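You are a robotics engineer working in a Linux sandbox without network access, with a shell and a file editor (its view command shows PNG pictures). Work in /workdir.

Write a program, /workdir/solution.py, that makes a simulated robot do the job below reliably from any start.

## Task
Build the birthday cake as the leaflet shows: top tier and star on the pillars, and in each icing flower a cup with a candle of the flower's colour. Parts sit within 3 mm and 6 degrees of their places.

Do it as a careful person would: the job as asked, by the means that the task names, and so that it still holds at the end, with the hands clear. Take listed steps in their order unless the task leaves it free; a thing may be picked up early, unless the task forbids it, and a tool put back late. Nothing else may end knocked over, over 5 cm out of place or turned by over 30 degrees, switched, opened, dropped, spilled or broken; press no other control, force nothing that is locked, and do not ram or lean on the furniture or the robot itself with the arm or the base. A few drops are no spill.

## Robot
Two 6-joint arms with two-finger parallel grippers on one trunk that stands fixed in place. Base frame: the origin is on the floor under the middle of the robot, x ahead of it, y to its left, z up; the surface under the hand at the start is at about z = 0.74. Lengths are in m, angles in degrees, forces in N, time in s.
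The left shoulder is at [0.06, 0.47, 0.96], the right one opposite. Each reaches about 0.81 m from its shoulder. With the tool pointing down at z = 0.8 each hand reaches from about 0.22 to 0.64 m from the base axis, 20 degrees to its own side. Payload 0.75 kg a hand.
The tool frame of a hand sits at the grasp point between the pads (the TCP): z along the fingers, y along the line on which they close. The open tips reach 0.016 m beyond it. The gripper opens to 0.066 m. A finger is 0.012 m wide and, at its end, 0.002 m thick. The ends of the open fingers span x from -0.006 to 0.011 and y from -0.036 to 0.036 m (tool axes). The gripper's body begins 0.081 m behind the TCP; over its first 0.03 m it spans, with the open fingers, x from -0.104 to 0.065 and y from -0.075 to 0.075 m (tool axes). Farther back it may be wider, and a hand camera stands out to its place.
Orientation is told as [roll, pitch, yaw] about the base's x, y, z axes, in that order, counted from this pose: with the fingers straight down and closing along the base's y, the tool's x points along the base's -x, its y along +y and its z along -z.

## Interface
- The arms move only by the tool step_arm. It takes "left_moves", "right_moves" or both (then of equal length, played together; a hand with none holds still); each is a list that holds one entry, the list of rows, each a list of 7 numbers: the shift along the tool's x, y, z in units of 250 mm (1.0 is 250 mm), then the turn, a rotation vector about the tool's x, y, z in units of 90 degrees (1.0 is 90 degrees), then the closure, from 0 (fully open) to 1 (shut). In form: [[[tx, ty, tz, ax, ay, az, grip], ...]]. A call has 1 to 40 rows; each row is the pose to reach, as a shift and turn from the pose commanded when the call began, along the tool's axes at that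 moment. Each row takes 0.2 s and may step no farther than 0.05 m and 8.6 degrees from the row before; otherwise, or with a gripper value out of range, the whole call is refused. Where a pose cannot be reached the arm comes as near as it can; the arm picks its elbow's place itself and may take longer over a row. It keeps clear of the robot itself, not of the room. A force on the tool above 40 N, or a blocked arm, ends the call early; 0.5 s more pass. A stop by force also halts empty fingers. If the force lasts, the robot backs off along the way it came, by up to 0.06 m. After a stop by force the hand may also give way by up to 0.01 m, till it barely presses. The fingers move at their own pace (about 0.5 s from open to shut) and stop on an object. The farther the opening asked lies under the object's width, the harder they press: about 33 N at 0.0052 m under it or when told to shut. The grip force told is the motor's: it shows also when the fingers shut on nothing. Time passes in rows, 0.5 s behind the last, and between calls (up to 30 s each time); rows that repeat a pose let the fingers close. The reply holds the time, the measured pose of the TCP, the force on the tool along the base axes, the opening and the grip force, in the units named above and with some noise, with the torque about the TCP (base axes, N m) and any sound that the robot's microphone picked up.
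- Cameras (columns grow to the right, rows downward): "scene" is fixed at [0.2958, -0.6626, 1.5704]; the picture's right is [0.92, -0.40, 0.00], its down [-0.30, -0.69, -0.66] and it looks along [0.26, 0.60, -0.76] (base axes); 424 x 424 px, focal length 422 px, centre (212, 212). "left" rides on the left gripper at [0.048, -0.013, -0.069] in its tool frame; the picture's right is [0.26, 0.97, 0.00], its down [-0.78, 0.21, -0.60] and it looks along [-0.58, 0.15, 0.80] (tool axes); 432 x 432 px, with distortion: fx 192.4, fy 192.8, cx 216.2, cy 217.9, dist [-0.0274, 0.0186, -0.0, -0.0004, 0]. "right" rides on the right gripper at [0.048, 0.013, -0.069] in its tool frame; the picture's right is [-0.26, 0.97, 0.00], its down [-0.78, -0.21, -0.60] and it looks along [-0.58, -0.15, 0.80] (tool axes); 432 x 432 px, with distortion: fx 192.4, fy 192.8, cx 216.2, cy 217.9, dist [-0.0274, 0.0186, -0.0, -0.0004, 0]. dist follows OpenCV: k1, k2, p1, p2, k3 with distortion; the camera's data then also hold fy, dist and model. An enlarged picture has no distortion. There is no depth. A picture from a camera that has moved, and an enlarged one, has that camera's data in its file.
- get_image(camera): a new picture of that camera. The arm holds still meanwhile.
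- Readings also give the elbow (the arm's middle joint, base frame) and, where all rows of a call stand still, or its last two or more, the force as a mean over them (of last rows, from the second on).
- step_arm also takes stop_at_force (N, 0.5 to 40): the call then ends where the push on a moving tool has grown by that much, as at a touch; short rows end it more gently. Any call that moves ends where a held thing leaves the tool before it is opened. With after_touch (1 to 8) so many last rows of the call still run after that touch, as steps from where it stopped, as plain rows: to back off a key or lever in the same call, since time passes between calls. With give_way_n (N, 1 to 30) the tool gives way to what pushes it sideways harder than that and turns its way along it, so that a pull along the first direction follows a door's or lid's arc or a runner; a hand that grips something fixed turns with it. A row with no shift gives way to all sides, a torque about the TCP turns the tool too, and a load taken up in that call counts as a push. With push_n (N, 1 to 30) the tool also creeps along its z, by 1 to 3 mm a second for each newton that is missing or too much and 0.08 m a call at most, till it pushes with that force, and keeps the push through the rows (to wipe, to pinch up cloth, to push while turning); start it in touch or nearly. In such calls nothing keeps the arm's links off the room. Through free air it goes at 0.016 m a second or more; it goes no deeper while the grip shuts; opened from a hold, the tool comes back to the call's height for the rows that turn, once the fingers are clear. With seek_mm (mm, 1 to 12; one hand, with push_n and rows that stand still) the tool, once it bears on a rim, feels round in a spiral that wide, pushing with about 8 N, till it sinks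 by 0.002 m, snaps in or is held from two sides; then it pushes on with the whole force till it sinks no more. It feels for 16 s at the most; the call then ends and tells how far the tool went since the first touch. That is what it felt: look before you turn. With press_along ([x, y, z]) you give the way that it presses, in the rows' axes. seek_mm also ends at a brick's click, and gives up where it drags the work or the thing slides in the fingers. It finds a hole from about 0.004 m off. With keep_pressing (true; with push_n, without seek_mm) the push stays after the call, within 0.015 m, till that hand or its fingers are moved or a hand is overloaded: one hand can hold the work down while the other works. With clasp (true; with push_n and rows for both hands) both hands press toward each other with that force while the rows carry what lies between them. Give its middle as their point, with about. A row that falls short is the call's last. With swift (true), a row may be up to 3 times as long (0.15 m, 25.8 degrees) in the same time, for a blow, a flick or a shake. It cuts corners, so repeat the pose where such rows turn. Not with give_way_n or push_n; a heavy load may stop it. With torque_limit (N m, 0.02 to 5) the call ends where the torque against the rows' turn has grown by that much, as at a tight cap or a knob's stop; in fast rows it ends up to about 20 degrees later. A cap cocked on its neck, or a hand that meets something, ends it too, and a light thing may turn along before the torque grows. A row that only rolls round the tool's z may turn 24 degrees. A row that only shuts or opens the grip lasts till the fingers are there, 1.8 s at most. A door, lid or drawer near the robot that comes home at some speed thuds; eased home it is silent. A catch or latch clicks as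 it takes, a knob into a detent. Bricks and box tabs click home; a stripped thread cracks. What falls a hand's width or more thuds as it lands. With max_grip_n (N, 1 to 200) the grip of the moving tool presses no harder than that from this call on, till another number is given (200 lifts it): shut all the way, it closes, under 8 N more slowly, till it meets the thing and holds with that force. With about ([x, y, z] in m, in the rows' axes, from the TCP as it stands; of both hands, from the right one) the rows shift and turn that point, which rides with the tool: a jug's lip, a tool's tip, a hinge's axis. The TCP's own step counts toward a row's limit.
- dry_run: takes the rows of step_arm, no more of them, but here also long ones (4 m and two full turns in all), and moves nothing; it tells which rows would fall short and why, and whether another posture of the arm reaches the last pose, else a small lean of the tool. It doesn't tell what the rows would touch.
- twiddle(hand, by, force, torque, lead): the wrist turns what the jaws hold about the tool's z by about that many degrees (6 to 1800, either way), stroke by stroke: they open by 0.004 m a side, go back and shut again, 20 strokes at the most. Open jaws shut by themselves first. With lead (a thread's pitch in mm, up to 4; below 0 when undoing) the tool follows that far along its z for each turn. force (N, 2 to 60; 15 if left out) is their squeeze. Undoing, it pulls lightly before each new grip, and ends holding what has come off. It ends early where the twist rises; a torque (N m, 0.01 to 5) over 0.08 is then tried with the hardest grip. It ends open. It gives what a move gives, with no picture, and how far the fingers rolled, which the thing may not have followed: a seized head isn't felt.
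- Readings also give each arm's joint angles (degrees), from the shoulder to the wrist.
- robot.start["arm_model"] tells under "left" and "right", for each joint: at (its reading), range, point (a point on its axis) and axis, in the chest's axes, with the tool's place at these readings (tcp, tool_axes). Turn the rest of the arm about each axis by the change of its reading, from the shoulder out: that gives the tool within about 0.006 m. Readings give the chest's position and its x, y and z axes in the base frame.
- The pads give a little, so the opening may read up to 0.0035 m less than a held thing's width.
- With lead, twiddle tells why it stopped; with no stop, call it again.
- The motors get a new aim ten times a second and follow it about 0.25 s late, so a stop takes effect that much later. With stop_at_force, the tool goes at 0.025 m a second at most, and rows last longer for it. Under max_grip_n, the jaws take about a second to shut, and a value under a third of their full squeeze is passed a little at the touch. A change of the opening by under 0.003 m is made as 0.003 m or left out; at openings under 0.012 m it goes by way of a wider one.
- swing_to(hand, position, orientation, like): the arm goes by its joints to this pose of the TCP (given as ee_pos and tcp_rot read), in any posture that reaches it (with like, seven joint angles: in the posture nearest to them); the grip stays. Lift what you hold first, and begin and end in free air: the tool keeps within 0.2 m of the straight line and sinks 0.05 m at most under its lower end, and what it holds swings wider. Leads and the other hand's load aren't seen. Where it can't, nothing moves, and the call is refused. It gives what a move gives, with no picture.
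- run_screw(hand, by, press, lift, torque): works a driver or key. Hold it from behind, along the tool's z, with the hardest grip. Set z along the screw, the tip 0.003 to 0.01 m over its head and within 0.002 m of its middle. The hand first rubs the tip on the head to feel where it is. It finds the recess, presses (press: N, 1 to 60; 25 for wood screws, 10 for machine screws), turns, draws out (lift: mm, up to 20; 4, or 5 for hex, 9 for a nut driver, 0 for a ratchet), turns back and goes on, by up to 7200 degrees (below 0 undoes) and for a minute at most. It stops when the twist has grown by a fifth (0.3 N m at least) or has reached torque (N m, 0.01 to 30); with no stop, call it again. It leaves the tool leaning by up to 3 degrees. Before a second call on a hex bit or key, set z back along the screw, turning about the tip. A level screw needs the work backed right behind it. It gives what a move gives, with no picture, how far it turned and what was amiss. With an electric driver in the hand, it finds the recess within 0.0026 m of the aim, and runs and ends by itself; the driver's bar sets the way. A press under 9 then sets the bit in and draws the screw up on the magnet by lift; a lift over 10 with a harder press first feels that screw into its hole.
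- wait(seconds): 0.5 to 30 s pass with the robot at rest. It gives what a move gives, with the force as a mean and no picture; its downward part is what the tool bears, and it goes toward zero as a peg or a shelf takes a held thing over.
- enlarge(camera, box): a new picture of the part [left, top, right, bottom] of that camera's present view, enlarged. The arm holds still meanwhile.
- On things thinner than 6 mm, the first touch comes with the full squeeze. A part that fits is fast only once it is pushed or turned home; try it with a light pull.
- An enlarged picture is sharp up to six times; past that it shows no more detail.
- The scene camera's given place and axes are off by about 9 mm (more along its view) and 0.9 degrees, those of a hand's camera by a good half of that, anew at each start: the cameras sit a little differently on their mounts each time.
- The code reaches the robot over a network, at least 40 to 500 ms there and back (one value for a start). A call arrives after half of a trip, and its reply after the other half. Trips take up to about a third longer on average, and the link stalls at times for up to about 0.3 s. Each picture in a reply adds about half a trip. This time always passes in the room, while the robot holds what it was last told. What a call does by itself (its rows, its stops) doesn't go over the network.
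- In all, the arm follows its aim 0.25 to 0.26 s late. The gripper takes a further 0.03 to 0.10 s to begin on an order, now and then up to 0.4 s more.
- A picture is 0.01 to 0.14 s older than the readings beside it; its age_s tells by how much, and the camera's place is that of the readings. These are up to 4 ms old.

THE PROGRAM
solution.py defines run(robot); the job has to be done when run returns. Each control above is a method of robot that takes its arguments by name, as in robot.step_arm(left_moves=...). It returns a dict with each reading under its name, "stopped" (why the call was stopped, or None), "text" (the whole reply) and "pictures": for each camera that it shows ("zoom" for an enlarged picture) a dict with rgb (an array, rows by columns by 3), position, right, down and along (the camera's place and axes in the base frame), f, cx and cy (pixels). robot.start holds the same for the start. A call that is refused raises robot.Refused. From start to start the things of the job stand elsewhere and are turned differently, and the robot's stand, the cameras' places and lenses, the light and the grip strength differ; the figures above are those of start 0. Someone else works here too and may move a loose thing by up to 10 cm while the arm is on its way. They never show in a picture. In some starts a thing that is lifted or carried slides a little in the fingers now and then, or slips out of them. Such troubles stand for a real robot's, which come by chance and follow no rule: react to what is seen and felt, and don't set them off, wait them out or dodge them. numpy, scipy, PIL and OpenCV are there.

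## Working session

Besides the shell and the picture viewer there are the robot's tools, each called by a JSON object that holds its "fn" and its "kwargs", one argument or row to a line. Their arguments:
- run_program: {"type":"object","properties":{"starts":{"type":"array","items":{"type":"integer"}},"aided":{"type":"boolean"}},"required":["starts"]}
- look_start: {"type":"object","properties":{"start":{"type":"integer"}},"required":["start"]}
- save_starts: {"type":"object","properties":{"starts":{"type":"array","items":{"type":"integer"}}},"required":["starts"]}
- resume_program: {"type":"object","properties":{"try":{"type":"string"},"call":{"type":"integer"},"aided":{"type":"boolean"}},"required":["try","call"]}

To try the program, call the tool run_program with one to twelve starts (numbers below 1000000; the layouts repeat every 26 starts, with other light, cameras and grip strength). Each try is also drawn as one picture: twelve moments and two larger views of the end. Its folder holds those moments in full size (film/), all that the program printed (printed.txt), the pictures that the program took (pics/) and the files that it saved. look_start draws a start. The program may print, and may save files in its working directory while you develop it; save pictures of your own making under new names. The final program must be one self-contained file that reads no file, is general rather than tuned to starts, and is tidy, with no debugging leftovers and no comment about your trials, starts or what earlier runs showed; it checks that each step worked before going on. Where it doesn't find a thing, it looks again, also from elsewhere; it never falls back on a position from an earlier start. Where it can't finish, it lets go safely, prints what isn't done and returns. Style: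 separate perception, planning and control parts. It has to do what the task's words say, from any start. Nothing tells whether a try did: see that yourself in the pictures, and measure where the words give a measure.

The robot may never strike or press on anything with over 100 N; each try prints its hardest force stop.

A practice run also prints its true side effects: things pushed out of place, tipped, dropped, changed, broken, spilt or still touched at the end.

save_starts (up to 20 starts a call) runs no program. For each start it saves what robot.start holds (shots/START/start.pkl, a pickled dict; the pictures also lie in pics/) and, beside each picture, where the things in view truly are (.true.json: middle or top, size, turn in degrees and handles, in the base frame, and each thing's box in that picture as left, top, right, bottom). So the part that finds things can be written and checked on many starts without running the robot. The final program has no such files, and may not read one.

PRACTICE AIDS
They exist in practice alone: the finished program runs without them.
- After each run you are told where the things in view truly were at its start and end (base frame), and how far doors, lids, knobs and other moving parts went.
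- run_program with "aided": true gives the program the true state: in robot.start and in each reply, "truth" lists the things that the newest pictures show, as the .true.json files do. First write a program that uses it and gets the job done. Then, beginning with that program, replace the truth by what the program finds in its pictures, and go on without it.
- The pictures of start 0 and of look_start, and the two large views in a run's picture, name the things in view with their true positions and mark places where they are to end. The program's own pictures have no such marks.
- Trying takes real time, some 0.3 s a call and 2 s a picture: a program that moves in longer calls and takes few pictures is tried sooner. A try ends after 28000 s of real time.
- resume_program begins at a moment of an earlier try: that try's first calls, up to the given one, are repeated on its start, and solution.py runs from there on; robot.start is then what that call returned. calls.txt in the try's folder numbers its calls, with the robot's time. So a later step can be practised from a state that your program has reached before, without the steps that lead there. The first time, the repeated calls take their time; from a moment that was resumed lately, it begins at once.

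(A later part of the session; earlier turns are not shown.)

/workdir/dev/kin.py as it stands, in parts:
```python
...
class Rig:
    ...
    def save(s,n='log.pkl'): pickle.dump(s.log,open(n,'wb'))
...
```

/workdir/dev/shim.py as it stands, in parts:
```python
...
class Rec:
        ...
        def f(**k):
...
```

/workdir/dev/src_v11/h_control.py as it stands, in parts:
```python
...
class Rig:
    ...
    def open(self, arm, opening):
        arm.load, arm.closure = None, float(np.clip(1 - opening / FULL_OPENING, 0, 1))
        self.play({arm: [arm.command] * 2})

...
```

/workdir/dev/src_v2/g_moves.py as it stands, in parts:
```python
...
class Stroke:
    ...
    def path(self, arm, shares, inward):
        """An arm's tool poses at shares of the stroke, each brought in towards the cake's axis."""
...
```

```bash
cd /workdir; cat src/g_moves.py
```

```text
# ======================================================================================
# Planning: how a part is taken and put, and how the cake is brought within reach
# ======================================================================================

def awkwardness(q):
    """A cost for postures in which the arm is hard to control."""
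    return (np.maximum(0, 50 - q[..., 2] / DEG) ** 2 / 400 + np.maximum(0, 35 - q[..., 4] / DEG) ** 2 / 300
            + np.maximum(0, np.abs(q[..., 3]) / DEG - 80) / 60
            + np.maximum(0, np.abs(q[..., 5]) / DEG - 155) / 20)


class Stations:
    """Short paths of tool poses along which an arm might work, with their costs.

    Each pose of a path has its own obstacles. A cost is a lower bound until the room along
    its path is checked; slack is taken off the safety margins.
    """

    def __init__(self, arm, paths, scenes, opening, slack=0.0):
        self.arm, self.paths, self.scenes, self.opening, self.slack = arm, paths, scenes, opening, slack
        self.q = np.full(paths.shape[:-2] + (6,), np.nan)
        downward = paths[..., 0, 2, 2] < 0.1
        self.q[downward] = arm.kinematics.joints(paths[downward])
        cost = awkwardness(self.q).mean(-1) + length(np.diff(self.q, axis=-2)).sum(-1)
        self.cost, self.checked = np.where(np.isnan(cost), np.inf, cost), np.zeros(cost.shape, bool)

    @classmethod
    def from_above(cls, arm, tools, obstacles, opening, rise, slack=0.0):
        paths = shift(np.outer([0, rise / 2, rise], Z)) @ tools[..., None, :, :]
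        return cls(arm, paths, [obstacles] * 3, opening, slack)

    @classmethod
    def from_behind(cls, arm, tools, obstacles, opening, slack=0.0):
        return cls(arm, tools[..., None, :, :] @ np.array([np.eye(4), STAND_OFF]), [obstacles] * 2, opening, slack)

    def check(self, merit, count=40):
        """Checks the room at the unchecked stations of least finite merit."""
        merit = np.where(self.checked, np.inf, merit).ravel()
        which = np.argsort(merit)[:min(count, np.isfinite(merit).sum())]
        self.checked.flat[which] = True
        q, least = self.q.reshape(self.cost.size, -1, 6)[which], np.full(len(which), 5 * MM)
        for level, stride in [(0, 11), (0, 1)] + [(level, 3) for level in range(1, q.shape[1])]:
            left = least >= -self.slack
            if left.any():
                spare = room(self.arm, q[left, level], self.scenes[level], self.opening, 5 * MM, stride)
                least[left] = np.minimum(least[left], spare)
        self.cost.flat[which] += np.where(least < -self.slack, np.inf, (1 - least / (5 * MM)) ** 2)

    def best(self, limit=np.inf, extra=0.0):
        """Index of the cheapest station with room, or None if it costs more than a limit."""
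        while (merit := self.cost + extra).min() < limit:
            index = np.unravel_index(merit.argmin(), merit.shape)
            if self.checked[index]:
                return index
            self.check(np.where(merit < limit, merit, np.inf))
        return None

    def assortment(self, limit):
        """The indices of the cheapest station with room in every third row, as far as it is under a limit."""
        rows = np.arange(0, len(self.cost), 3)
        wanted = np.isin(np.arange(len(self.cost)), rows)[:, None] & (self.cost < limit)
        self.check(np.where(wanted, self.cost, np.inf), wanted.sum())
        return [(row, self.cost[row].argmin()) for row in rows if self.cost[row].min() < limit]


def cheapest(first, second, limit, symmetry=0):
    """The pair of stations in one row that costs least, under a limit: its cost and indices, or None.

    With a symmetry, only columns that lie an equal part of a whole turn apart go together.
    """
    def mates(costs):
        if not symmetry:
            return costs.min(1, keepdims=True)
        return np.tile(costs.reshape(len(costs), symmetry, -1).min(1), symmetry)

    while (total := first.cost + mates(second.cost)).min() < limit:
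        one = np.unravel_index(total.argmin(), total.shape)
        alone = np.full(total.shape, np.inf)
        alone[one] = 0
        other = np.unravel_index((second.cost + mates(alone)).argmin(), second.cost.shape)
        if first.checked[one] and second.checked[other]:
            return total[one], one, other
        for own, partner in ((first, second), (second, first)):
            merit = own.cost + mates(partner.cost)
            if not own.checked.flat[merit.argmin()]:
                own.check(np.where(merit < limit, merit, np.inf))
    return None


class Transfer:
    """How an arm takes a part (a grip, and the tool in the part's frame) and where it goes.

    It goes to a place on the cake, or is passed on at the goal by a sequel of the other arm,
    which may have places to put it in. With neither, it is laid at the goal to be taken anew.
    """

    def __init__(self, arm, part, grip, grasp, goal=None, place=None, cost=0.0):
        self.arm, self.part, self.grip, self.grasp = arm, part, grip, grasp
        self.goal, self.place, self.cost = goal, place, cost
        self.sequel, self.places_ahead = None, []


class Push:
    """One straight push on the cake's foil with shut fingers: the tool at the touch, and the way."""

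    def __init__(self, arm, tool, way):
        self.arm, self.tool, self.way = arm, tool, way


def steepest(poses, grasps):
    """For each row of grasps and each pose of a part, the tool pose that is most upright."""
    columns = np.einsum("pi,rsi->rps", poses[:, 2, :3], grasps[..., :3, 2]).argmin(-1)
    return poses @ np.take_along_axis(grasps, columns[..., None, None], 1)


def crowding(tools, grip, other_tool, other_grip, least):
    """A cost for how near two hands come on one part, open or shut; infinite under a least room."""
    other = hand_things(other_tool, other_grip.opening) + hand_things(other_tool, other_grip.shut)[1:]
    spare = np.min([hand_room(tools, other, opening, 6 * MM, 3) for opening in (grip.opening, grip.shut)], axis=0)
    return np.where(spare > least, (1 - spare / (6 * MM)) ** 2, np.inf)


def on_its_rest(part):
    """A part's pose, lifted onto the surface under it where it was measured a little too low."""
    sunk = np.array([TABLE_Z, BOARD_TOP, CAKE_TOP]) - apply(part.pose, part.shape.corners)[:, 2].min()
    return shift(Z * sunk[sunk < 3 * MM].max(initial=0.0)) @ part.pose


def laying_poses(world, part):
    """Poses in which a part may be laid on a free spot of a board, or of the table between the arms."""
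    kind = part.kind
    x, y = combinations([-0.05, 0.0, 0.05], [-0.09, -0.045, 0.0, 0.045, 0.09])
    spots = [apply(board.pose, np.c_[x, y, 0 * x]) for board in world.named("board")]
    nearest = max(0.26, world.table_edge + 0.03 + kind.shape.radius)
    x, y = combinations(nearest + np.arange(5) * 0.04, np.arange(-0.12, 0.13, 0.04))
    on_table = np.c_[x, y, 0 * x + TABLE_Z]
    needed = kind.shape.radius + 0.015
    spots.append(on_table[clearance(world.named("board", "cake", "leaflet"), on_table, 0.1) > needed])
    spots, others = np.vstack(spots), [thing for thing in world.loose if thing is not part]
    spots = spots[clearance(others, spots + 0.01 * Z, 0.1) > needed]
    lying = shift(-apply(kind.stances[0], kind.shape.centre) * [1, 1, 0]) @ kind.stances[0]
    yaws = [-15, 0, 15, 165, 180, 195] if kind.rolls else range(0, 360, 20)    # not towards the table's edge
    return (shift(spots)[:, None] @ turn(Z, np.radians(yaws)) @ lying).reshape(-1, 4, 4)


GRAZE = shift(2 * MM * Z)                 # the fingertips may graze the surface that a part rests on
STAND_OFF = shift(-0.035 * Z)             # in a hand-over, a hand comes and goes along its fingers
FINGERTIP = np.array([PAD_X, 0, 16 * MM])
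PUSH_GAP, PUSH_RISE = 0.01, 0.03          # the fingers come down and go up this far from the foil
PATIENCES = [(2.2, 0.0, 0.0), (3.5, 1.5 * MM, 0.0), (7.0, 3.5 * MM, 0.0), (11.0, 3.5 * MM, 3 * MM)]


class Planner:
    """Chooses the next move for the world as it stands.

    Its patience sets a limit of cost, a slack that is taken off the safety margins, and a
    leeway that is taken off them too to reach a cornered part.
    """

    def __init__(self, arms, world, patience):
        self.arms, self.world, self.patience = arms, world, patience
        self.limit, self.slack, self.leeway = PATIENCES[patience]
        self.nearest = world.table_edge + 0.09                            # to the robot that the cake may come
        self.within_reach = np.array([max(0.41, self.nearest), -0.02])    # where it is easiest for both arms
        self.taking, self.putting = functools.cache(self.taking), functools.cache(self.putting)

    def next_move(self, places):
        """A transfer or a push that helps to fill one of the places, or None."""
        parts = sorted(self.world.parts_for(places[0]), key=lambda part: -self.nearness(part))
        return (self.direct(places, parts) or first_answer(self.handover(places, part) for part in parts)
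                or self.roundabout(places, parts) or self.fetch_cake() or self.clear_cake())

    def wary(self, stations):
        """The stations, made dearer where they are like poses at which something has failed."""
        for failed in self.world.failures:
            near = length(stations.paths[..., :3, 3] - failed[:3, 3]) < 12 * MM
            near[near] = (stations.paths[near][:, :3, :3] * failed[:3, :3]).sum((1, 2)) > 1 + 2 * np.cos(20 * DEG)
            stations.cost += 0.6 * near.any(-1)
        return stations

    # ---- Transfers

    def taking(self, arm, part, grip):
        stations = Stations.from_above(arm, GRAZE @ on_its_rest(part) @ grip.grasps, self.world.around([part]),
                                       grip.opening, part.kind.rise, self.slack + self.leeway)
        stations.cost += grip.cost
        return self.wary(stations)

    def putting(self, arm, place, grip):
        return Stations.from_above(arm, self.world.cake.pose @ place.local @ grip.grasps, self.world.around(),
                                   grip.opening, place.kind.rise, self.slack - 1.5 * MM)

    def nearness(self, part):
        """A bonus for a part that lies in the way of the cake."""
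        here = self.world.cake.pose[:2, 3]
        return 0.8 * (length(part.centre[:2] - np.linspace(here, self.within_reach, 5)).min() < FOIL_RADIUS + 0.06)

    @staticmethod
    def remoteness(arm, goal, place):
        """A bonus for the far pillars, to which the near ones would bar the way."""
        return 25 * (place.name == "pillar") * length(goal[:3, 3] - arm.kinematics.shoulder)

    def direct(self, places, parts):
        """The best transfer of one of the parts to one of the places, or None."""
        best, bound = None, np.inf
        for arm, part, place in itertools.product(self.arms, parts, places):
            goal = self.world.cake.pose @ place.local
            bias = -self.nearness(part) - self.remoteness(arm, goal, place)
            for grip in part.kind.grips:
                taking = self.taking(arm, part, grip)
                limit = min(self.limit, bound - bias)
                found = taking.cost.min() < limit and cheapest(
                    taking, self.putting(arm, place, grip), limit, part.kind.symmetry)
                if found:
                    cost, one, other = found
                    turned = goal @ turn(Z, grip.sides[other[1]] - grip.sides[one[1]])
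                    best, bound = Transfer(arm, part, grip, grip.grasps[one], turned, place, cost), cost + bias
        return best

    def holds(self, arm, part):
        """The ways in which an arm holds a part, or can take it just to pass it on."""
        if arm.load is part:
            yield Transfer(arm, part, arm.grip, inverse(arm.hold))
        for grip in part.kind.other_grips if part in self.world.loose else ():
            taking = self.taking(arm, part, grip)
            for index in taking.assortment(self.limit):
                yield Transfer(arm, part, grip, grip.grasps[index], cost=taking.cost[index])

    def receptions(self, arm, kind, places):
        """For each grip, rows of its grasps by which an arm could put a part in, if any, and their costs."""
        for grip in kind.grips:
            costs = np.where(np.arange(len(grip.grasps)) % 3 | len(places), np.inf, grip.cost)
            for putting in (self.putting(arm, place, grip) for place in places):
                for index in putting.assortment(self.limit):
                    costs[index[0]] = min(costs[index[0]], putting.cost[index] + grip.cost)
            if np.isfinite(costs).any():
                yield grip, grip.grasps[np.isfinite(costs)], costs[np.isfinite(costs), None]

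    def handover(self, places, part):
        """A good way to pass a part through the air to an arm that can put it in one of the places, or None.

        Without places, any grasp of the other arm will do.
        """
        offers = []
        for giver, taker in itertools.permutations(self.arms):
            for grip, grasps, costs in self.receptions(taker, part.kind, places):
                for offer in self.holds(giver, part):
                    total = costs + crowding(grasps[:, ::3], grip, offer.grasp, offer.grip, 2 * MM)
                    best = np.unravel_index(total.argmin(), total.shape)
                    offer.cost += total[best]
                    offer.sequel, offer.places_ahead = Transfer(taker, part, grip, grasps[:, ::3][best]), places
                    offers.append(offer)
        offers = sorted((offer for offer in offers if offer.cost < self.limit), key=lambda offer: offer.cost)
        return first_answer(self.meeting(offer) for offer in offers[:12])

    def meeting(self, giving):
        """The transfer with a goal in the air at which both arms are at ease and have room, or None."""
        taking, obstacles = giving.sequel, self.world.around([giving.part])
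        x, y, z, heading, tilt, spin = combinations(
            (0.34, 0.42, 0.5), (-0.06, 0.0, 0.06), (0.96, 1.03), np.arange(-150, 151, 25) * DEG,
            np.arange(25, 86, 15) * DEG, np.arange(0, 360, 20) * DEG)
        poses = shift(np.c_[x, y, z]) @ tool_attitude(heading, tilt, spin) @ inverse(giving.grasp)
        poses = poses[clearance(obstacles, np.c_[x, y, z], 0.08) > 0.07]
        give, take = (Stations.from_behind(own.arm, poses[:, None] @ own.grasp, obstacles, own.grip.opening, -4 * MM)
                      for own in (giving, taking))
        for stations in (give, take):
            self.wary(stations).cost += (1 + stations.paths[..., 0, 2, 2]) ** 2 / 2
        for _ in range(8):
            if not (found := cheapest(give, take, self.limit)):
                return None
            index = found[1]
            giver = arm_things(giving.arm, give.q[index][0], giving.grip.width)
            if room(taking.arm, take.q[index], giver, taking.grip.opening).min() > 1.5 * MM:
                giving.goal = poses[index[0]]
                return giving
            give.cost[index] = np.inf
        return None

    def receiving(self, giving):
        """The best way for an arm to take a part from the other hand, with little turning, or None."""
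        giver, taker, part, offers = giving.arm, giving.sequel.arm, giving.part, []
        obstacles = self.world.around() + arm_things(giver, giver.q, giver.opening)
        for grip, grasps, costs in self.receptions(taker, part.kind, giving.places_ahead):
            stations = Stations.from_behind(taker, part.pose @ grasps, obstacles, grip.opening, self.slack)
            stations.cost += costs + 5 * np.nan_to_num(travel_time(stations.q[..., -1, :], taker.q))
            stations.cost += crowding(part.pose @ grasps, grip, giver.tool, giver.grip, -min(self.slack, 0.5 * MM))
            if index := stations.best(self.limit + 1):
                offers.append(Transfer(taker, part, grip, grasps[index], cost=stations.cost[index]))
        return min(offers, key=lambda offer: offer.cost, default=None)

    def roundabout(self, places, parts):
        """A way to lay one of the parts where an arm can take it and put it in, or None."""
        arms = sorted(self.arms, key=lambda arm: length(arm.kinematics.shoulder - parts[0].centre))
        return first_answer(self.relay(part, arm, grip, row) for arm in arms if not parts[0].kind.rolls
                            for grip, row in self.wishes(arm, places) for part in parts)

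    def wishes(self, arm, places):
        """Grips, each with a row of its grasps, by which an arm could put in a part that it finds laid down."""
        kind = places[0].kind
        for place, grip in itertools.product(places, kind.grips[::-1]):
            lean = lean_of(TOOL_DOWN @ steepest(kind.stances[0][None], grip.grasps))
            extra = np.where(lean < 47 * DEG, 0.5 * lean, np.inf)
            if index := self.putting(arm, place, grip).best(self.limit / 2, extra):
                yield grip, index[0]

    def relay(self, part, taker=None, wanted=None, row=None):
        """The best way to lay a part elsewhere: for an arm to take it by a wanted grip, if one is given."""
        kind, obstacles, best, limit = part.kind, self.world.around([part]), None, self.limit + 1.5
        grips = [(arm, grip) for arm in self.arms for grip in kind.grips + kind.other_grips
                 if self.taking(arm, part, grip).best(self.limit)]
        if not grips:
            return None
        poses = laying_poses(self.world, part)
        if taker:
            tools = steepest(poses, wanted.grasps[[row]])[0]
            afterwards = Stations.from_above(taker, GRAZE @ tools, obstacles, wanted.opening, kind.rise, self.slack)
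            givers = np.min([length(poses[:, :3, 3] - arm.kinematics.shoulder) for arm, _ in grips], axis=0)
            afterwards.check(afterwards.cost + np.maximum(0, givers - 0.6) * 10, 200)
            costs = np.where(afterwards.checked, afterwards.cost, np.inf)
        else:
            costs = np.where(poses[:, 2, 3] > BOARD_TOP - 2 * MM, 0.0, np.inf)
        poses, costs = poses[costs < self.limit / 2], costs[costs < self.limit / 2]
        for arm, grip in grips if len(poses) else ():
            tools = steepest(poses, grip.grasps)
            laying = Stations.from_above(arm, GRAZE @ GRAZE @ tools, obstacles, grip.opening, kind.rise)
            laying.cost += costs
            if found := cheapest(self.taking(arm, part, grip), laying, limit):
                limit, one, other = found
                goal = tools[other] @ inverse(grip.grasps[one])
                best = Transfer(arm, part, grip, grip.grasps[one], goal, None, limit)
        return best

    def onward(self, arm, places, planned=None):
        """The best way on for a held part: to one of the places, with little turning of the hand."""
        part, offers = arm.load, []
        for place in places:
            seat, symmetry = self.world.seat(place), part.kind.symmetry
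            turns = np.linspace(0, 2 * np.pi, symmetry or 108, endpoint=False)
            first = 0 if symmetry else yaw_of(part.pose if planned is None else planned) - yaw_of(seat)
            goals = seat @ turn(Z, first + turns)
            stations = Stations.from_above(arm, goals @ inverse(arm.hold), self.world.around(),
                                           arm.grip.opening, part.kind.rise, self.slack)
            away = np.nan_to_num(travel_time(stations.q[:, -1], arm.q))
            if index := self.wary(stations).best(self.limit, 4 * np.minimum(away, 0.1) + 0.3 * away):
                offers.append(Transfer(arm, part, arm.grip, None, goals[index], place, stations.cost[index]))
        return min(offers, key=lambda offer: offer.cost - self.remoteness(arm, offer.goal, offer.place), default=None)

    def setting_down(self, arm):
        """The best way to lay a held part down anywhere: as it rests, or else with the hand upright."""
        part, poses = arm.load, laying_poses(self.world, arm.load)
        grasps = turn(Z, SIDES[::18] if part.name == "star" else SIDES) @ inverse(arm.hold)
        upright = shift(poses[:, :3, 3]) @ tool_attitude(yaw_of(poses), 0.0)
        fingers = apply(np.array(finger_poses(np.eye(4), arm.grip.opening)), FINGER.corners)
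        carried = np.vstack([apply(arm.hold, part.shape.corners), *fingers])
        surfaces = apply(poses, part.shape.corners)[..., 2].min(1)
        for tools in (steepest(poses, grasps[None])[0], upright):
            tools = shift(np.outer(surfaces - apply(tools, carried)[..., 2].min(1), Z)) @ tools
            stations = Stations.from_above(arm, GRAZE @ tools, self.world.around(),
                                           arm.grip.opening, part.kind.rise, self.slack)
            if index := self.wary(stations).best(self.limit):
                return Transfer(arm, part, arm.grip, None, tools[index] @ arm.hold, None, stations.cost[index])
        return None

    def clear_cake(self):
        """A transfer that takes a part out of the cake's way, or None."""
        return first_answer(self.relay(part) for part in self.world.loose
                     if self.nearness(part) and part.centre[2] < BOARD_TOP and not part.was_laid)

    # ---- Pushes

    def fetch_cake(self):
        return self.push(self.within_reach, 0.06)

    def push(self, target, longest):
        """The push that brings the cake nearest to a point, or None."""
        here, others = self.world.cake.pose[:3, 3] * [1, 1, 0], self.world.fixtures + self.world.loose
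        distances = np.arange(0, longest + MM, 0.01)
        ways = apply(turn(Z, np.arange(0, 360, 10) * DEG), np.outer(distances, X))
        rims = (here + ways)[:, :, None] + circle(FOIL_RADIUS, (TABLE_Z + 6 * MM) * Z)
        spare = clearance(others, rims).min(2)
        if not self.slack:    # leave room for the fingers to push it away from a board again
            spare = np.minimum(spare, clearance(self.world.named("board"), rims, 0.06).min(2) - 0.03)
        free = np.minimum.accumulate(spare >= np.minimum(spare[:, :1] - 0.5 * MM, 4 * MM + 0.1 * distances), 1)
        free &= (here + ways)[..., 0] > min(here[0], self.nearest) - 5 * MM
        gains = free * (length(target[:2] - here[:2]) - length(target[:2] - (here + ways)[..., :2]))
        for heading in np.argsort(-gains.max(1))[:(gains.max(1) > 4 * MM).sum()]:
            way = ways[heading, gains[heading].argmax()]
            offers = [(stations.cost[index], Push(stations.arm, stations.paths[index][0], way))
                      for stations in (self.pushing(arm, way) for arm in self.arms if not arm.load)
                      if (index := stations.best(self.limit))]
            if offers:
                return min(offers, key=lambda offer: offer[0])[1]
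        return None

    def pushing(self, arm, way):
        """Stations at which the shut fingertips push the cake's foil along a way."""
        cake, ahead = self.world.cake.pose, unit(way)
        veer, tilt, spin = combinations(
            np.arange(-75, 76, 15) * DEG, np.arange(25, 61, 5) * DEG, np.arange(4) * 90 * DEG)
        touch = cake[:3, 3] * [1, 1, 0] - ahead * (FOIL_RADIUS + 2 * MM) + (TABLE_Z + 6 * MM) * Z
        tools = shift(touch) @ tool_attitude(bearing(way) + veer, tilt, spin) @ shift(-FINGERTIP)
        back, up, none = -PUSH_GAP * ahead, PUSH_RISE * Z, np.zeros(3)
        offsets, scenes = [], []
        for moved, aside in ((none, none), (way / 2, none), (way, none),
                             (none, back), (none, back + up), (way, back + up)):
            offsets.append(moved + aside)
            scenes.append([Thing("icing", ICING, thing.pose) if thing.name == "cake" and not aside.any() else thing
                           for thing in self.world.around(cake=shift(moved) @ cake)])
        stations = Stations(arm, shift(np.array(offsets)) @ tools[:, None], scenes, 1 * MM)
        stations.cost = np.nan_to_num(awkwardness(stations.q).max(-1), nan=np.inf, posinf=np.inf) + 0.2 * veer ** 2
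        return self.wary(stations)


def easiest(arms, world, question):
    """The first answer to a question from planners that put up with more and more."""
    for patience in range(len(PATIENCES)):
        if answer := question(Planner(arms, world, patience)):
            return answer
    raise Trouble("no move was found that has room")
```

```bash
cd /workdir/dev; python3 t56.py 70 191 1704 1747 left cake | cut -c1-200; grep -a "shove\|s: " ../runs/070_start191/full.txt | tail -3 | cut -c1-1500; sed -n '/^class World/,$p' ../src/b_models.py
```

```text
1704 step 1 [0.4914, 0.0792, 0.9181] [-69.6, 7.0, 35.4] [35.3, 27.5, 107.3, 136.3, 30.5, -51.1] 0.0137 [-1.4, 2.5, 1.7] 
1705 step 2 [0.4917, 0.0795, 0.9178] [-69.5, 6.8, 35.4] [35.3, 27.5, 107.3, 136.4, 30.4, -51.4] 0.0 [-1.5, 0.7, 2.0] 
1706 swin 1 [0.4916, 0.0795, 0.9173] [-69.4, 6.9, 35.4] [35.3, 27.5, 107.3, 136.2, 30.4, -51.0] 0.0 [2.4, -1.6, -1.7] 
1707 step 1 [0.4959, 0.1097, 0.922] [-69.3, 6.7, 35.5] [31.3, 25.1, 110.5, 131.2, 32.7, -48.7] 0.0 [12.8, -8.5, -6.5] 
1708 step 11 [0.2987, 0.0548, 0.9677] [-34.8, -21.9, -38.1] [47.8, 10.9, 103.4, 43.9, 47.5, -22.6] 0.0 [-0.4, -0.3, -10.2] 
1709 step 10 [0.3634, 0.0241, 0.7864] [19.4, -1.8, -105.9] [60.3, 40.9, 84.4, -18.9, 40.9, -32.5] 0.0 [-7.6, 15.2, 4.7] 
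1710 step 1 [0.3651, 0.0227, 0.7804] [19.8, -2.0, -106.1] [60.2, 41.7, 84.3, -19.4, 39.9, -32.2] 0.0 [-1.0, 0.6, 3.9] 
1711 step 1 [0.3645, 0.025, 0.7731] [19.5, -1.6, -105.5] [60.2, 42.4, 84.5, -19.8, 39.6, -31.2] 0.0 [1.4, 0.4, 4.7] 
1712 step 2 [0.3646, 0.0239, 0.7642] [19.1, -1.2, -105.5] [60.3, 43.9, 83.5, -19.9, 39.7, -31.2] 0.0 [-8.6, 16.3, 4.1] 
1713 step 2 [0.3649, 0.024, 0.7601] [19.5, -1.6, -105.6] [60.2, 44.2, 84.0, -20.3, 38.5, -30.7] 0.0 [1.5, -3.8, 5.0] 
1714 step 1 [0.3647, 0.0245, 0.7575] [19.5, -1.6, -105.6] [60.2, 44.4, 84.2, -20.5, 38.0, -30.5] 0.0 [1.8, -4.8, 5.0] 
1715 step 1 [0.365, 0.0254, 0.755] [19.5, -1.6, -105.7] [60.1, 44.5, 84.5, -20.6, 37.6, -30.4] 0.0 [2.5, -4.6, 4.9] 
1716 step 2 [0.3734, 0.025, 0.756] [19.7, -1.5, -105.7] [59.4, 45.2, 83.0, -20.4, 38.2, -31.5] 0.0 [-10.0, 15.8, 4.4] 
1717 step 1 [0.3763, 0.0201, 0.754] [19.3, -1.8, -105.5] [59.2, 46.3, 81.0, -19.3, 39.0, -32.4] 0.0 [-15.5, 18.0, 6.5] 
1718 step 1 [0.3859, 0.0216, 0.7532] [19.7, -2.0, -105.7] [58.2, 46.8, 80.3, -19.2, 38.5, -33.6] 0.0 [-14.0, 15.6, 6.8] 
1719 step 1 [0.3909, 0.0203, 0.7533] [19.2, -1.7, -105.8] [57.7, 47.6, 78.4, -18.1, 39.8, -35.3] 0.0 [-18.1, 17.3, 6.6] 
1720 step 1 [0.3974, 0.0197, 0.7524] [19.3, -2.4, -105.6] [57.0, 48.1, 77.6, -17.4, 39.4, -36.1] 0.0 [-17.8, 17.9, 9.1] 
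1721 step 1 [0.4015, 0.0182, 0.7511] [19.1, -2.4, -105.8] [56.7, 48.9, 76.3, -16.8, 39.9, -37.3] 0.0 [-18.4, 18.5, 7.7] 
1722 step 1 [0.4089, 0.0183, 0.7509] [19.1, -2.2, -105.7] [56.0, 49.7, 74.7, -16.3, 40.7, -38.4] 0.0 [-17.4, 17.4, 4.7] 
1723 step 1 [0.4171, 0.0183, 0.7514] [19.1, -2.0, -106.2] [55.3, 50.5, 72.9, -15.8, 41.6, -40.2] 0.0 [-17.6, 20.1, 6.3] 
1724 step 1 [0.4233, 0.0165, 0.7518] [19.1, -2.1, -106.1] [54.8, 51.3, 71.0, -15.3, 42.4, -41.0] 0.0 [-19.6, 19.5, 5.5] 
1725 step 1 [0.4293, 0.014, 0.7521] [18.9, -2.6, -106.4] [54.2, 52.1, 69.3, -14.0, 42.9, -42.9] 0.0 [-20.5, 20.8, 6.8] 
1726 step 1 [0.4338, 0.0123, 0.7521] [18.8, -2.7, -106.4] [53.9, 52.9, 67.7, -13.6, 43.6, -43.5] 0.0 [-19.9, 20.6, 7.0] 
1727 step 1 [0.439, 0.0098, 0.7525] [18.8, -2.9, -106.7] [53.5, 53.7, 65.9, -12.9, 44.3, -44.8] 0.0 [-20.5, 20.2, 6.8] 
1728 step 1 [0.4432, 0.008, 0.752] [18.8, -2.9, -106.8] [53.3, 54.6, 64.2, -12.6, 45.0, -45.4] 0.0 [-21.6, 21.1, 7.2] 
1729 step 1 [0.4496, 0.0079, 0.7519] [19.0, -2.9, -106.9] [52.7, 55.4, 62.7, -12.3, 45.5, -46.3] 0.0 [-21.1, 20.9, 6.2] 
1730 step 1 [0.4562, 0.0085, 0.7515] [18.9, -3.0, -106.8] [52.1, 56.2, 61.1, -11.8, 46.1, -47.2] 0.0 [-22.3, 22.0, 8.1] 
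1731 step 1 [0.4603, 0.007, 0.7508] [18.8, -3.1, -106.8] [51.9, 57.1, 59.3, -11.3, 47.0, -47.9] 0.0 [-23.5, 22.6, 7.7] 
1732 step 3 [0.4532, 0.0115, 0.7501] [18.4, -2.9, -106.7] [52.1, 55.7, 62.2, -11.6, 46.0, -47.3] 0.0 [20.1, -22.5, -5.3] 
1733 step 3 [0.4433, 0.0162, 0.7515] [15.5, -2.4, -106.0] [52.3, 55.0, 62.6, -9.7, 48.8, -47.9] 0.0 [17.0, -21.9, -20.3] 
1734 step 3 [0.4396, 0.0149, 0.7515] [15.1, -2.6, -106.1] [52.5, 54.9, 62.8, -9.1, 49.0, -48.2] 0.0 [-5.6, 6.8, -0.2] stopped in row 2 (left hand): the force on the tool passed i
1735 swin 1 [0.4395, 0.015, 0.7515] [15.0, -2.6, -106.2] [52.4, 54.9, 62.8, -9.0, 49.0, -48.4] 0.0 [4.3, -6.4, -0.1] 
1736 step 2 [0.4378, 0.0168, 0.7515] [14.2, -2.5, -105.6] [52.4, 54.8, 62.8, -8.6, 49.8, -48.0] 0.0 [5.0, -13.9, -3.7] 
1737 step 2 [0.4347, 0.0195, 0.7554] [13.3, -2.4, -104.8] [52.4, 54.1, 63.3, -8.0, 50.9, -47.8] 0.0 [-10.9, 8.3, -0.3] stopped in row 2 (left hand): the force on the tool passed i
1738 swin 1 [0.4365, 0.0203, 0.7546] [13.4, -2.5, -104.5] [52.2, 54.2, 63.4, -8.1, 50.6, -47.6] 0.0 [10.8, -13.3, -8.8] 
1739 step 2 [0.4345, 0.0214, 0.757] [12.9, -2.5, -104.3] [52.2, 53.8, 63.6, -7.7, 51.2, -47.7] 0.0 [19.2, -22.5, -13.5] 
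1740 step 2 [0.4298, 0.0241, 0.7627] [11.6, -1.8, -104.4] [52.3, 53.0, 63.6, -7.1, 53.3, -48.3] 0.0 [2.4, -1.5, -17.2] 
1741 step 5 [0.4505, 0.0035, 0.8161] [16.4, -0.4, -104.2] [53.3, 52.9, 53.7, -11.5, 60.8, -46.3] 0.0 [4.2, -9.2, 3.9] stopped in row 5 (left hand): the force on the tool passed i
1742 swin 1 [0.4499, 0.0045, 0.8141] [16.3, -0.2, -104.2] [53.3, 52.9, 54.1, -11.6, 60.6, -46.3] 0.0 [0.0, 1.4, -1.7] 
1743 step 3 [0.4705, -0.0056, 0.9035] [21.9, -2.2, -104.9] [52.9, 48.9, 45.7, -12.7, 67.2, -48.6] 0.0 [-1.1, 1.3, -7.5] 
1744 step 1 [0.493, -0.0097, 0.9232] [27.9, -4.0, -104.1] [52.2, 48.4, 44.6, -15.7, 63.2, -46.8] 0.0 [-0.9, 0.5, -6.6] 
1745 step 2 [0.4954, -0.0102, 0.9264] [28.7, -4.1, -103.9] [52.2, 48.3, 44.4, -16.2, 62.9, -46.4] 0.0659 [3.4, -5.6, -4.6] 
1746 enlarge left
1747 step 12 [0.3769, 0.4129, 1.1419] [-0.1, -14.9, -10.0] [10.2, -15.2, 91.8, 0.0, 88.5, 0.2] 0.0659 [12.1, -3.2, 7.6] 
d: 0.9 -0.5 8.0; 0 d: 0.9 -0.4 4.3; 0 d: 0.8 -0.2 2.6; 0 d: 1.1 -0.9 1.2; 0.23 d: 2.7 -1.3 1.7; 2.03 d: -0.2 0.2 -1.7; 0 s: 1.4 -0.8 -2.5; -0.67 6.87 s: -0.3 0.2 -1.9; 13.03 0 s: -0.8 0.5 -5.0; 18.22 0 s: -1.2 0.7 -3.7; 29.80 0 s: 0.2 -0.1 -3.8; 36.68 0 s: -0.4 0.2 -3.5; 41.63 0 990 cake [0.91/234] 1.0 -0.8 -0.3 / -0.0 0.0 0.2;
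d: 0.5 0.6 6.1; 0 d: 1.0 -0.7 0.4; 0 s: 0.1 0.1 -1.6; 1.38 4.21 s: -0.1 -0.1 -2.3; 3.57 7.36 s: 0.5 0.6 -2.1; 13.83 0.0243 s: 1.1 1.3 -1.2; 21.46 0 s: 0.9 1.1 -1.0; 28.58 0 s: 1.1 1.3 -0.8; 32.79 0.52 s: 1.0 1.2 -0.9; 37.52 0.38 s: 0.6 0.7 -0.9; 42.79 0 s: 0.6 0.7 -1.8; 46.73 0.88 s: 0.5 0.6 -2.3; 49.15 1.00 1016 cake [0.91/191] 1.0 -2.0 0.0 / -0.0 0.0 2.0;
d: 0.4 -0.4 8.2; 0 d: 0.3 -0.7 4.1; 0 d: -0.0 -0.3 1.5; 0 d: 0.1 0.7 -1.0; 0 s: -0.4 -2.3 -1.9; 2.61 2.61 s: 0.1 0.6 -2.5; 11.98 0 s: 0.1 0.7 -2.4; 17.63 0 s: 0.2 1.1 -3.2; 24.11 0 s: 0.1 0.6 -4.6; 28.57 0.20 s: 0.4 2.2 -4.7; 36.22 0 s: 0.7 3.7 -4.0; 44.72 0 s: 0.6 3.2 -3.5; 51.41 0 s: 0.4 2.1 -3.2; 57.82 0 s: 0.2 1.4 -3.2; 62.70 0 s: 0.0 0.0 -2.7; 68.38 0 s: -0.2 -0.9 -3.2; 72.99 0.00468 s: 0.0 0.2 -3.2; 79.58 0 s: 0.4 2.1 -3.6; 86.20 0 s: 0.3 1.5 -4.2; 90.61 0 c: -0.6;    ! 1734 step_arm stopped in row 2 (left hand): the force on the tool passed its limit at 40 N (the readings are from after the stop); the commanded pose is now the measured one ["left joints allow a turn about the tool's z of: [120.0, -220.0]", 'stops so far: 1, the hardest at 40 N', 'stopped in row 2 (left hand): the force on the tool passed its limit at 40 N (the readings are from after the stop); the commanded pose is now the measured one']
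class World:
    """What is known of the table: the cake with its places, the fixtures and the loose parts."""

    def __init__(self):
        self.cake, self.cake_home = Thing("cake", CAKE, None), None
        self.table, self.table_edge = Thing("table", TABLE, np.eye(4)), None
        self.fixtures = [ROBOT_BODY]
        self.loose, self.lost = [], []
        self.failures = []    # tool poses at which some work has failed
        self.backdrop = []    # room that may hold the leaflet, till that is found
        cups = [Place("cup", flower) for flower in FLOWERS]
        plate = Place("plate", 50 * MM * Z)
        tier = Place("tier", 53.5 * MM * Z, support=plate)
        candles = [Place("candle", flower + 3 * MM * Z, colour, cup)
                   for flower, colour, cup in zip(FLOWERS, FLOWER_COLOURS, cups)]
        self.steps = [    # the leaflet's steps, in its order
            [Place("pillar", hole) for hole in PILLAR_HOLES], cups, [plate], [tier],
            [Place("star", 99.5 * MM * Z, support=tier)], candles[0::3], candles[1::3], candles[2::3]]
        self.places = [place for step in self.steps for place in step]

    def move_cake(self, pose):
        for part in self.on_cake():
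            part.pose = pose @ inverse(self.cake.pose) @ part.pose
        self.cake.pose = pose

    def known_as(self, seen):
        """The known fixture that a sighting is of, or None."""
        return next((thing for thing in self.named(seen.name) if length(thing.centre - seen.centre) < 0.15), None)

    def move_board(self, board, pose):
        pose = facing_like(pose, board.pose)
        for part in self.loose:
            if is_over([board], part.middle):
                part.pose = pose @ inverse(board.pose) @ part.pose
        board.pose = pose

    def lose(self, parts):
        self.loose = [part for part in self.loose if part not in parts]
        self.lost += parts

    def has_room_for(self, part):
        """Whether a part can be where it was fitted, beside the things that are known."""
        return (clearance(self.loose + self.seated(), part.centre) > 2 * MM
                and clearance(self.things(), part.middle) > -1 * MM)

    def ledges(self):
        """Height and radius of the levels of the cake, as far as it is built, on which a part may have fallen."""
        built = {part.name for part in self.seated()}
        levels = [(0.057, 0.04)] * ("pillar" in built and "plate" not in built)
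        levels += [(0.0535, 0.049)] * ("plate" in built) + [(0.0995, 0.029)] * ("tier" in built)
        return [(CAKE_TOP + height, radius) for height, radius in [(0.0, 0.085)] + levels]

    def cake_is_home(self):
        return length(self.cake.pose[:3, 3] - self.cake_home) < 0.03

    def seat(self, place):
        """Where a part belongs now: over the axis of the part that takes it up, if there is one."""
        pose = self.cake.pose @ place.local
        if place.support and place.support.part:
            mouth = place.local[2, 3] - place.support.local[2, 3] + place.kind.depth
            pose[:2, 3] = apply(place.support.part.pose, mouth * Z)[:2]
        return pose

    def is_seat(self, place, pose, reach=2.5 * MM):
        """Whether a pose of a place's part is within what the task allows, with a margin."""
        symmetry = place.kind.symmetry
        off = difference(pose, self.seat(place))[:3]
        twisted = wrap(yaw_of(pose) - yaw_of(self.cake.pose), 2 * np.pi / symmetry) if symmetry else 0.0
        LOG('sits', off / MM, float(lean_of(pose) / DEG), float(twisted / DEG))
        return length(off) < reach and max(lean_of(pose), abs(twisted)) < 5.5 * DEG

    def vacate(self, place):
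        """Empties a place; a part that its part bore counts as lost."""
        for above in self.places:
            if above.support is place and above.part:
                self.lost.append(above.part)
                self.vacate(above)
        place.part = None

    def give_up(self, place):
        """Leaves a place empty for good, and those that rest on it."""
        place.given_up = True
        for above in self.places:
            if above.support is place or (place.name, above.name) == ("pillar", "plate"):
                self.give_up(above)

    def open_places(self):
        """The places to be filled in the first step that has any."""
        return first_answer([place for place in step if not (place.part or place.given_up)]
                            for step in self.steps) or []

    def around(self, without=(), cake=None):
        """Everything that may be in the way, with the cake and its parts at another pose if given."""
        change = np.eye(4) if cake is None else cake @ inverse(self.cake.pose)
        moved = [self.cake] + self.on_cake() if cake is not None else []
        return [Thing(thing.name, thing.shape, change @ thing.pose) if thing in moved else thing
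                for thing in [self.table] + self.things() if thing not in without]

    def seated(self):
        return [place.part for place in self.places if place.part]

    def on_cake(self):
        return self.seated() + [part for part in self.loose if part.centre[2] > CAKE_TOP]

    def named(self, *names):
        return [thing for thing in self.things() if thing.name in names]

    def parts_for(self, place):
        """The loose parts that belong in a place, but for those that are stuck fast."""
        return [part for part in self.loose if place.takes(part) and part.snags < 3]

    def missing(self, place):
        """How many of the parts that belong in places like this one are not known."""
        empty = [other for other in self.places if not other.part]
        return sum(map(place.takes, empty)) - sum(map(place.takes, self.loose))

    def things(self):
        cake = [] if self.cake.pose is None else [self.cake]
        return self.fixtures + cake + self.seated() + self.loose
```

```bash
cd /workdir; ls runs/070_start191/film; ls runs/070_start191/pics | tail -8; sed -n '/^# .*hand/,/^def room/p' src/f_planning.py | head -5; grep -n "HAND\b\|HAND =\|def hand_things\|def arm_things\|def hand_room\|def room\|def finger_poses" src/*.py
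```

```text
00_0s.png
01_57s.png
02_143s.png
03_232s.png
04_363s.png
05_568s.png
06_878s.png
07_1082s.png
08_1333s.png
09_1644s.png
10_2130s.png
11_2612s.png
952_zoom.json
952_zoom.png
953_zoom.json
953_zoom.png
979_zoom.json
979_zoom.png
983_zoom.json
983_zoom.png
src/b_models.py:275:def finger_poses(tool, opening):
src/f_planning.py:7:def hand_things(tool, opening):
src/f_planning.py:11:def arm_things(arm, q=None, opening=None):
src/f_planning.py:28:def hand_room(tools, obstacles, opening, limit, stride=1, load=()):
src/f_planning.py:44:def room(arm, q, obstacles, opening=None, limit=0.02, stride=1):
src/k_job.py:120:        LOG('TRANSFER', move.arm.hand, move.part.name, move.part.centre / MM, move.place or ('HAND' if move.sequel else 'LAY'), move.goal[:3, 3] / MM, float(move.cost), (move.part.kind.grips + move.part.kind.other_grips).index(move.grip))
```

```bash
cd /workdir; cat src/f_planning.py
```

```text
# ======================================================================================
# Planning: room for the arm, ways through the air, viewpoints and grasps
# ======================================================================================

def hand_things(tool, opening):
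    return [Thing("palm", PALM, tool)] + [Thing("finger", FINGER, pose) for pose in finger_poses(tool, opening)]


def arm_things(arm, q=None, opening=None):
    """An arm as things that are in the way of others: as it is, or empty at a posture and opening."""
    load = [arm.load] if arm.load and q is None else []
    q, opening = (arm.q, arm.opening) if q is None else (q, opening)
    elbow, wrist, _ = arm.kinematics.links(q + arm.kinematics.errors[:6])
    things = hand_things(arm.kinematics.tool(q), opening)
    for start, end in ((arm.kinematics.shoulder, elbow), (elbow, wrist)):
        along = turn(Z, bearing(end - start)) @ turn(Y, np.arccos(unit(end - start)[2]))
        things.append(Thing("link", LINK, shift(start) @ along))
    return things + load


def letting_go(arm, tool):
    """An arm as things, where it opens at a tool pose to let go of what it holds."""
    return arm_things(arm, arm.postures(tool), arm.grip.opening)


def hand_room(tools, obstacles, opening, limit, stride=1, load=()):
    """Free space round a hand beyond its safety margins, at each of many poses; load: points that it holds."""
    fingers = np.vstack([*(apply(pose, FINGER.corners) for pose in finger_poses(np.eye(4), opening)), *load])
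    points = apply(tools, np.vstack([fingers, PALM.corners])[::stride])
    margins = np.r_[np.interp(fingers[:, 2], [-0.04, 0], [3 * MM, 1 * MM]), [7 * MM] * len(PALM.corners)]
    spare = (clearance(obstacles, points, limit + 7 * MM) - margins[::stride]).min(-1)
    slender = [thing for thing in obstacles if thing.name in ("pillar", "star", "candle")]
    if slender:    # these may reach in between the hand's points
        centres = apply(inverse(tools), np.vstack([apply(thing.pose, thing.shape.core[0]) for thing in slender]))
        radii = np.concatenate([thing.shape.core[1] for thing in slender])
        hand = hand_things(np.eye(4), opening)
        for members, margin in ((hand[:1], 7 * MM), (hand[1:], 3 * MM)):
            spare = np.minimum(spare, (clearance(members, centres, limit + 0.015) - radii).min(-1) - margin)
    return np.minimum(spare, limit)


def room(arm, q, obstacles, opening=None, limit=0.02, stride=1):
    """Free space round the arm beyond its safety margins, at each of many joint readings.

    The hand is taken as it is, or empty at a given opening. A stride over 1 makes it a quick look.
    """
    q = np.atleast_2d(q)
    load = apply(arm.hold, arm.load.shape.edges(X)[0][::3]) if arm.load and opening is None else ()
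    spare = hand_room(arm.kinematics.tool(q), obstacles, opening or arm.opening, limit, stride, load)
    told = arm.kinematics.nominal(q)    # the robot keeps clear of itself by its own reckoning
    if ROBOT_BODY in obstacles and told[:, 0, 3].min() < 0.36:
        spare = np.minimum(spare, hand_room(told, [ROBOT_BODY], opening or arm.opening, limit, 2 * stride + 1))
    elbow, wrist, _ = arm.kinematics.links(q + arm.kinematics.errors[:6])
    forearm = elbow[:, None] + (wrist - elbow)[:, None] * np.linspace(0, 1, 7)[:, None]
    return np.minimum(spare, clearance(obstacles, forearm, limit + 0.055).min(1) - 0.055)


def travel_time(q, other):
    """A measure of the way between two postures."""
    return length((q - other) * [0.5, 0.5, 0.35, 0.2, 0.25, 0.15])


class NoWay(Trouble):
    """An arm cannot get where it should."""


def way_out(arm, q, obstacles):
    """Postures, a short step apart, in which the hand gets ever farther from what is near it."""
    directions = unit(np.stack(combinations((0, -1, 1), (0, -1, 1), (0, 1)), -1)[1:])
    way = [q]
    for step in (0.008, 0.012, 0.016, 0.02, 0.03, 0.03, 0.03):
        onward = arm.kinematics.joints(shift(step * directions) @ arm.kinematics.tool(way[-1]))
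        choices = np.vstack([way[-1], onward[np.isfinite(onward[:, 0])]])
        best = room(arm, choices, obstacles, limit=0.05).argmax()
        if best == 0:
            break
        way.append(choices[best])
    return way


def detours(arm, ends, obstacles):
    """Postures by which a way between two others may lead round obstacles."""
    kinematics, ways = arm.kinematics, [way_out(arm, q, obstacles) for q in ends]
    postures = [arm.home] + ways[0][1:] + ways[1][1:]
    for q, (up, back) in itertools.product((ways[0][-1], ways[1][-1], np.mean(ends, axis=0)),
                                           ((0.04, 0), (0.08, 0.02), (0.14, 0.06), (0.1, 0.14))):
        retreat = up * Z - back * apply(turn(Z, q[0]), X)
        postures.append(kinematics.joints(shift(retreat) @ kinematics.tool(q)))
    postures += [np.r_[arm.home[:3], q[3:]] for q in ends] + [np.r_[q[0], arm.home[1:]] for q in ends]
    return [q for q in postures if np.isfinite(q).all()]


def route(arm, goal, obstacles, margin=0.015):
    """Postures through which the arm gets to a goal, moving evenly by its joints.

    Near an end that has less room than the margin, the way needs only to gain room steadily.
    """
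    kinematics, ends = arm.kinematics, np.array([arm.q, goal])
    if room(arm, goal, obstacles) < -6 * MM:
        raise NoWay(f"no room for the {arm.hand} arm")
    pinching = [thing for thing in obstacles if room(arm, arm.q, [thing]) < -3 * MM]
    groups = [[thing for thing in obstacles if thing not in pinching]] + [[thing] for thing in pinching]
    spare_at_ends = [room(arm, ends, group) for group in groups]

    def is_free(a, b):
        q = np.linspace(a, b, int(travel_time(a, b) / 0.012) + 2)
        from_ends = length(kinematics.tool(q)[:, None, :3, 3] - kinematics.tool(ends)[:, :3, 3])
        needed = [np.minimum((spare - 2 * MM + 0.15 * from_ends).min(1), margin) for spare in spare_at_ends]
        return (kinematics.allows(q) | (from_ends[:, 0] < 0.15)).all() and all(
            (room(arm, q[first::4], group) >= least[first::4]).all()
            for first in range(min(4, len(q))) for group, least in zip(groups, needed))

    if is_free(*ends):
        return [goal]
    nodes = [*ends, *detours(arm, ends, obstacles)]
    reached, offers = set(), [(0.0, 0, [])]
    while offers:
        offers.sort(key=lambda offer: -offer[0] - 1.5 * travel_time(nodes[offer[1]], goal))
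        cost, node, way = offers.pop()
        if node in reached or (way and not is_free(nodes[way[-1]], nodes[node])):
            continue
        if node == 1:
            return [nodes[n] for n in way[1:]] + [goal]
        reached.add(node)
        offers += [(cost + 0.03 + travel_time(nodes[node], q), n, way + [node])
                   for n, q in enumerate(nodes) if n not in reached]
    raise NoWay(f"no free way for the {arm.hand} arm")


def viewpoints(arm, target, distances, off_axis=8 * DEG):
    """Postures from which the camera has a point in view beyond the fingertips, and its places."""
    kinematics = arm.kinematics
    heading, tilt, spin, distance = combinations(
        np.arange(0, 360, 20) * DEG, np.array([5, 20, 35, 50, 65]) * DEG,
        np.arange(0, 360, 45) * DEG, distances)
    attitude = tool_attitude(heading, tilt, spin)
    eye = kinematics.eye()[:3, 3]
    sight = Z * np.cos(off_axis) - unit(eye * [1, 1, 0]) * np.sin(off_axis)
    eyes = target - apply(attitude, sight) * distance[:, None]
    q = kinematics.joints(shift(eyes - apply(attitude, eye)) @ attitude)
    good = np.isfinite(q[:, 0]) & (q[:, 2] > 30 * DEG) & (q[:, 4] > 22 * DEG)
    return q[good], eyes[good]


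def first_with_room(arm, q, cost, obstacles, margin=0.015):
    """The indices of the postures that have room, the cheapest first."""
    order = np.argsort(cost)[:np.isfinite(cost).sum()]
    for batch in np.array_split(order, len(order) // 16 + 1):
        if len(batch):
            yield from batch[room(arm, q[batch], obstacles) >= margin]


def good_viewpoints(arm, points, distances, steepness, obstacles, scenery, other_eyes=()):
    """Near postures from which points show at a slope, and not as they do from other eyes; the best first."""
    target = points.mean(0)
    q, eyes = viewpoints(arm, target, distances)
    sights = unit(eyes - target)
    rays = points[:, None] + unit(eyes[:, None] - points)[:, :, None] * np.geomspace(0.004, 0.13, 16)[:, None]
    hidden = (clearance(scenery, rays, 0.002).min(2) < 0.001).mean(1)
    cost = travel_time(q, arm.q) + 4 * hidden + 2 * np.maximum(0, np.abs(sights[:, 2] - steepness) - 0.1)
    cost += 3 * (length(eyes - target) - min(distances))
    for eye in other_eyes:
        cost += 4 * np.maximum(0, np.abs(sights @ unit(eye - target)) - 0.5)
    return (q[index] for index in first_with_room(arm, q, cost, obstacles))


def covering_viewpoints(arm, middle, spread, distances, obstacles, count):
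    """Viewpoints that between them show a square of the table steeply and from several sides."""
    points = middle + offset_grid(spread, spread / 5)
    q = np.vstack([viewpoints(arm, target, distances, 22 * DEG)[0]
                   for target in middle + offset_grid(spread / 2, spread / 2)])
    cameras = arm.kinematics.tool(q) @ arm.kinematics.eye()
    eyes, (across, down, depth) = cameras[:, :3, 3], np.moveaxis(apply(inverse(cameras), points), -1, 0)
    sights = eyes[:, None] - points
    worth = unit(sights)[..., 2] ** 3 * np.minimum(max(distances) / length(sights), 1)
    worth *= (np.abs(across) < depth) & (down > -depth) & (down < -0.15 * depth)
    need, fresh, chosen = np.ones(len(points)), np.ones(len(q)), []
    for _ in range(count):
        best = next(first_with_room(arm, q, -fresh * (worth @ need), obstacles), None)
        if best is not None:
            chosen.append(q[best])
            need *= 1 - 0.6 * worth[best]
            fresh *= 1 - np.exp(-(length(eyes - eyes[best]) / (0.35 * min(distances))) ** 2)
    return short_tour(arm.q, chosen)


def short_tour(start, postures):
    tour, postures = [start], list(postures)
    while postures:
        tour.append(postures.pop(int(np.argmin(travel_time(np.array(postures), tour[-1])))))
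    return tour[1:]


def varied_viewpoints(arm, target, obstacles, count):
    """Viewpoints in postures that differ as much as possible."""
    q, eyes = viewpoints(arm, target, (0.19, 0.26), 16 * DEG)
    steep = unit(eyes - target)[:, 2] > 0.6
    chosen = [arm.q]
    for _ in range(count):
        apart = length((q[:, None] - np.array(chosen)) * [2, 2, 1.5, 1, 1.5, 0.5]).min(1)
        best = next(first_with_room(arm, q, np.where(steep, -apart, np.inf), obstacles), None)
        if best is not None:
            chosen.append(q[best])
    return short_tour(arm.q, chosen[1:])
```

```bash
cd /workdir; sed -n '/^PAD_X\|^FULL_OPENING/,/^class Grip/p' src/b_models.py | head -70; grep -n "PALM" -B2 -A12 src/b_models.py | head -60; cd dev; python3 - <<'P'
from PIL import Image
ims=[Image.open('/workdir/runs/070_start191/pics/'+f).convert('RGB').resize((640,640)) for f in ('1703_zoom.png','1746_zoom.png')] if __import__('os').path.exists('/workdir/runs/070_start191/pics/1703_zoom.png') else []
print(len(ims))
import os
print(sorted([f for f in os.listdir('/workdir/runs/070_start191/pics') if f.endswith('png')],key=lambda f:int(f.split('_')[0]))[-5:])
if ims:
    o=Image.new('RGB',(1280,640)); o.paste(ims[0],(0,0)); o.paste(ims[1],(640,0)); o.save('/workdir/pics/o.png')
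P
```

```text
FULL_OPENING = 0.066
PAD_X = 4 * MM    # the middle of the pads, beside the TCP
PADS = np.array([PAD_X, 0, 10 * MM])
SIDES = np.arange(0, 360, 10) * DEG


def finger_poses(tool, opening):
    return [tool @ side @ shift(Y * opening / 2) for side in (np.eye(4), MIRROR)]


class Grip:
205-
206-FINGER = Shape([Finger()], 1.0)
207:PALM = Shape([Box((-23, 23), (-76, 76), (-97, -71)), Box((23, 66), (-26, 26), (-93, -66)),
208-              Box((-40, 13), (-62, 62), (-132, -97)), Box((-105, -50), (-32, 32), (-137, -95)),
209-              Box((-38, 38), (-38, 38), (-230, -132))], 1.0)
210-LINK = Shape([Box((-45, 45), (-45, 45), (-30, 330))], 1.0)
211-STAND = Shape([Box((-300, 171), (-640, 640), (770, 833))]
212-              + [Box((-10, 192), span, (831, 853)) for span in ((380, 560), (-560, -380))]
213-              + [Box((-10, 130), span, (838, 1000)) for span in ((400, 540), (-540, -400))], 1.0)
214-TABLE = Shape([Box((100, 1500), (-1200, 1200), (440, 740))], 1.0)
215-LOW_THINGS = Shape([Box((170, 1200), (-800, 800), (700, 860))], 1.0)    # room for all but the leaflet
216-BACKDROP = Shape([Box((130, 730), (-800, 800), (700, 1030))], 1.0)      # for that, behind the cake
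217-NEAR_CAKE = Shape([Box((-170, 170), (-170, 170), (-120, 150))], 1.0)    # for a cake that has been moved
218-MIRROR = np.diag([1.0, -1.0, 1.0, 1.0])
219-
0
['1765_zoom.png', '1766_zoom.png', '1772_zoom.png', '1773_zoom.png', '1816_zoom.png']
```

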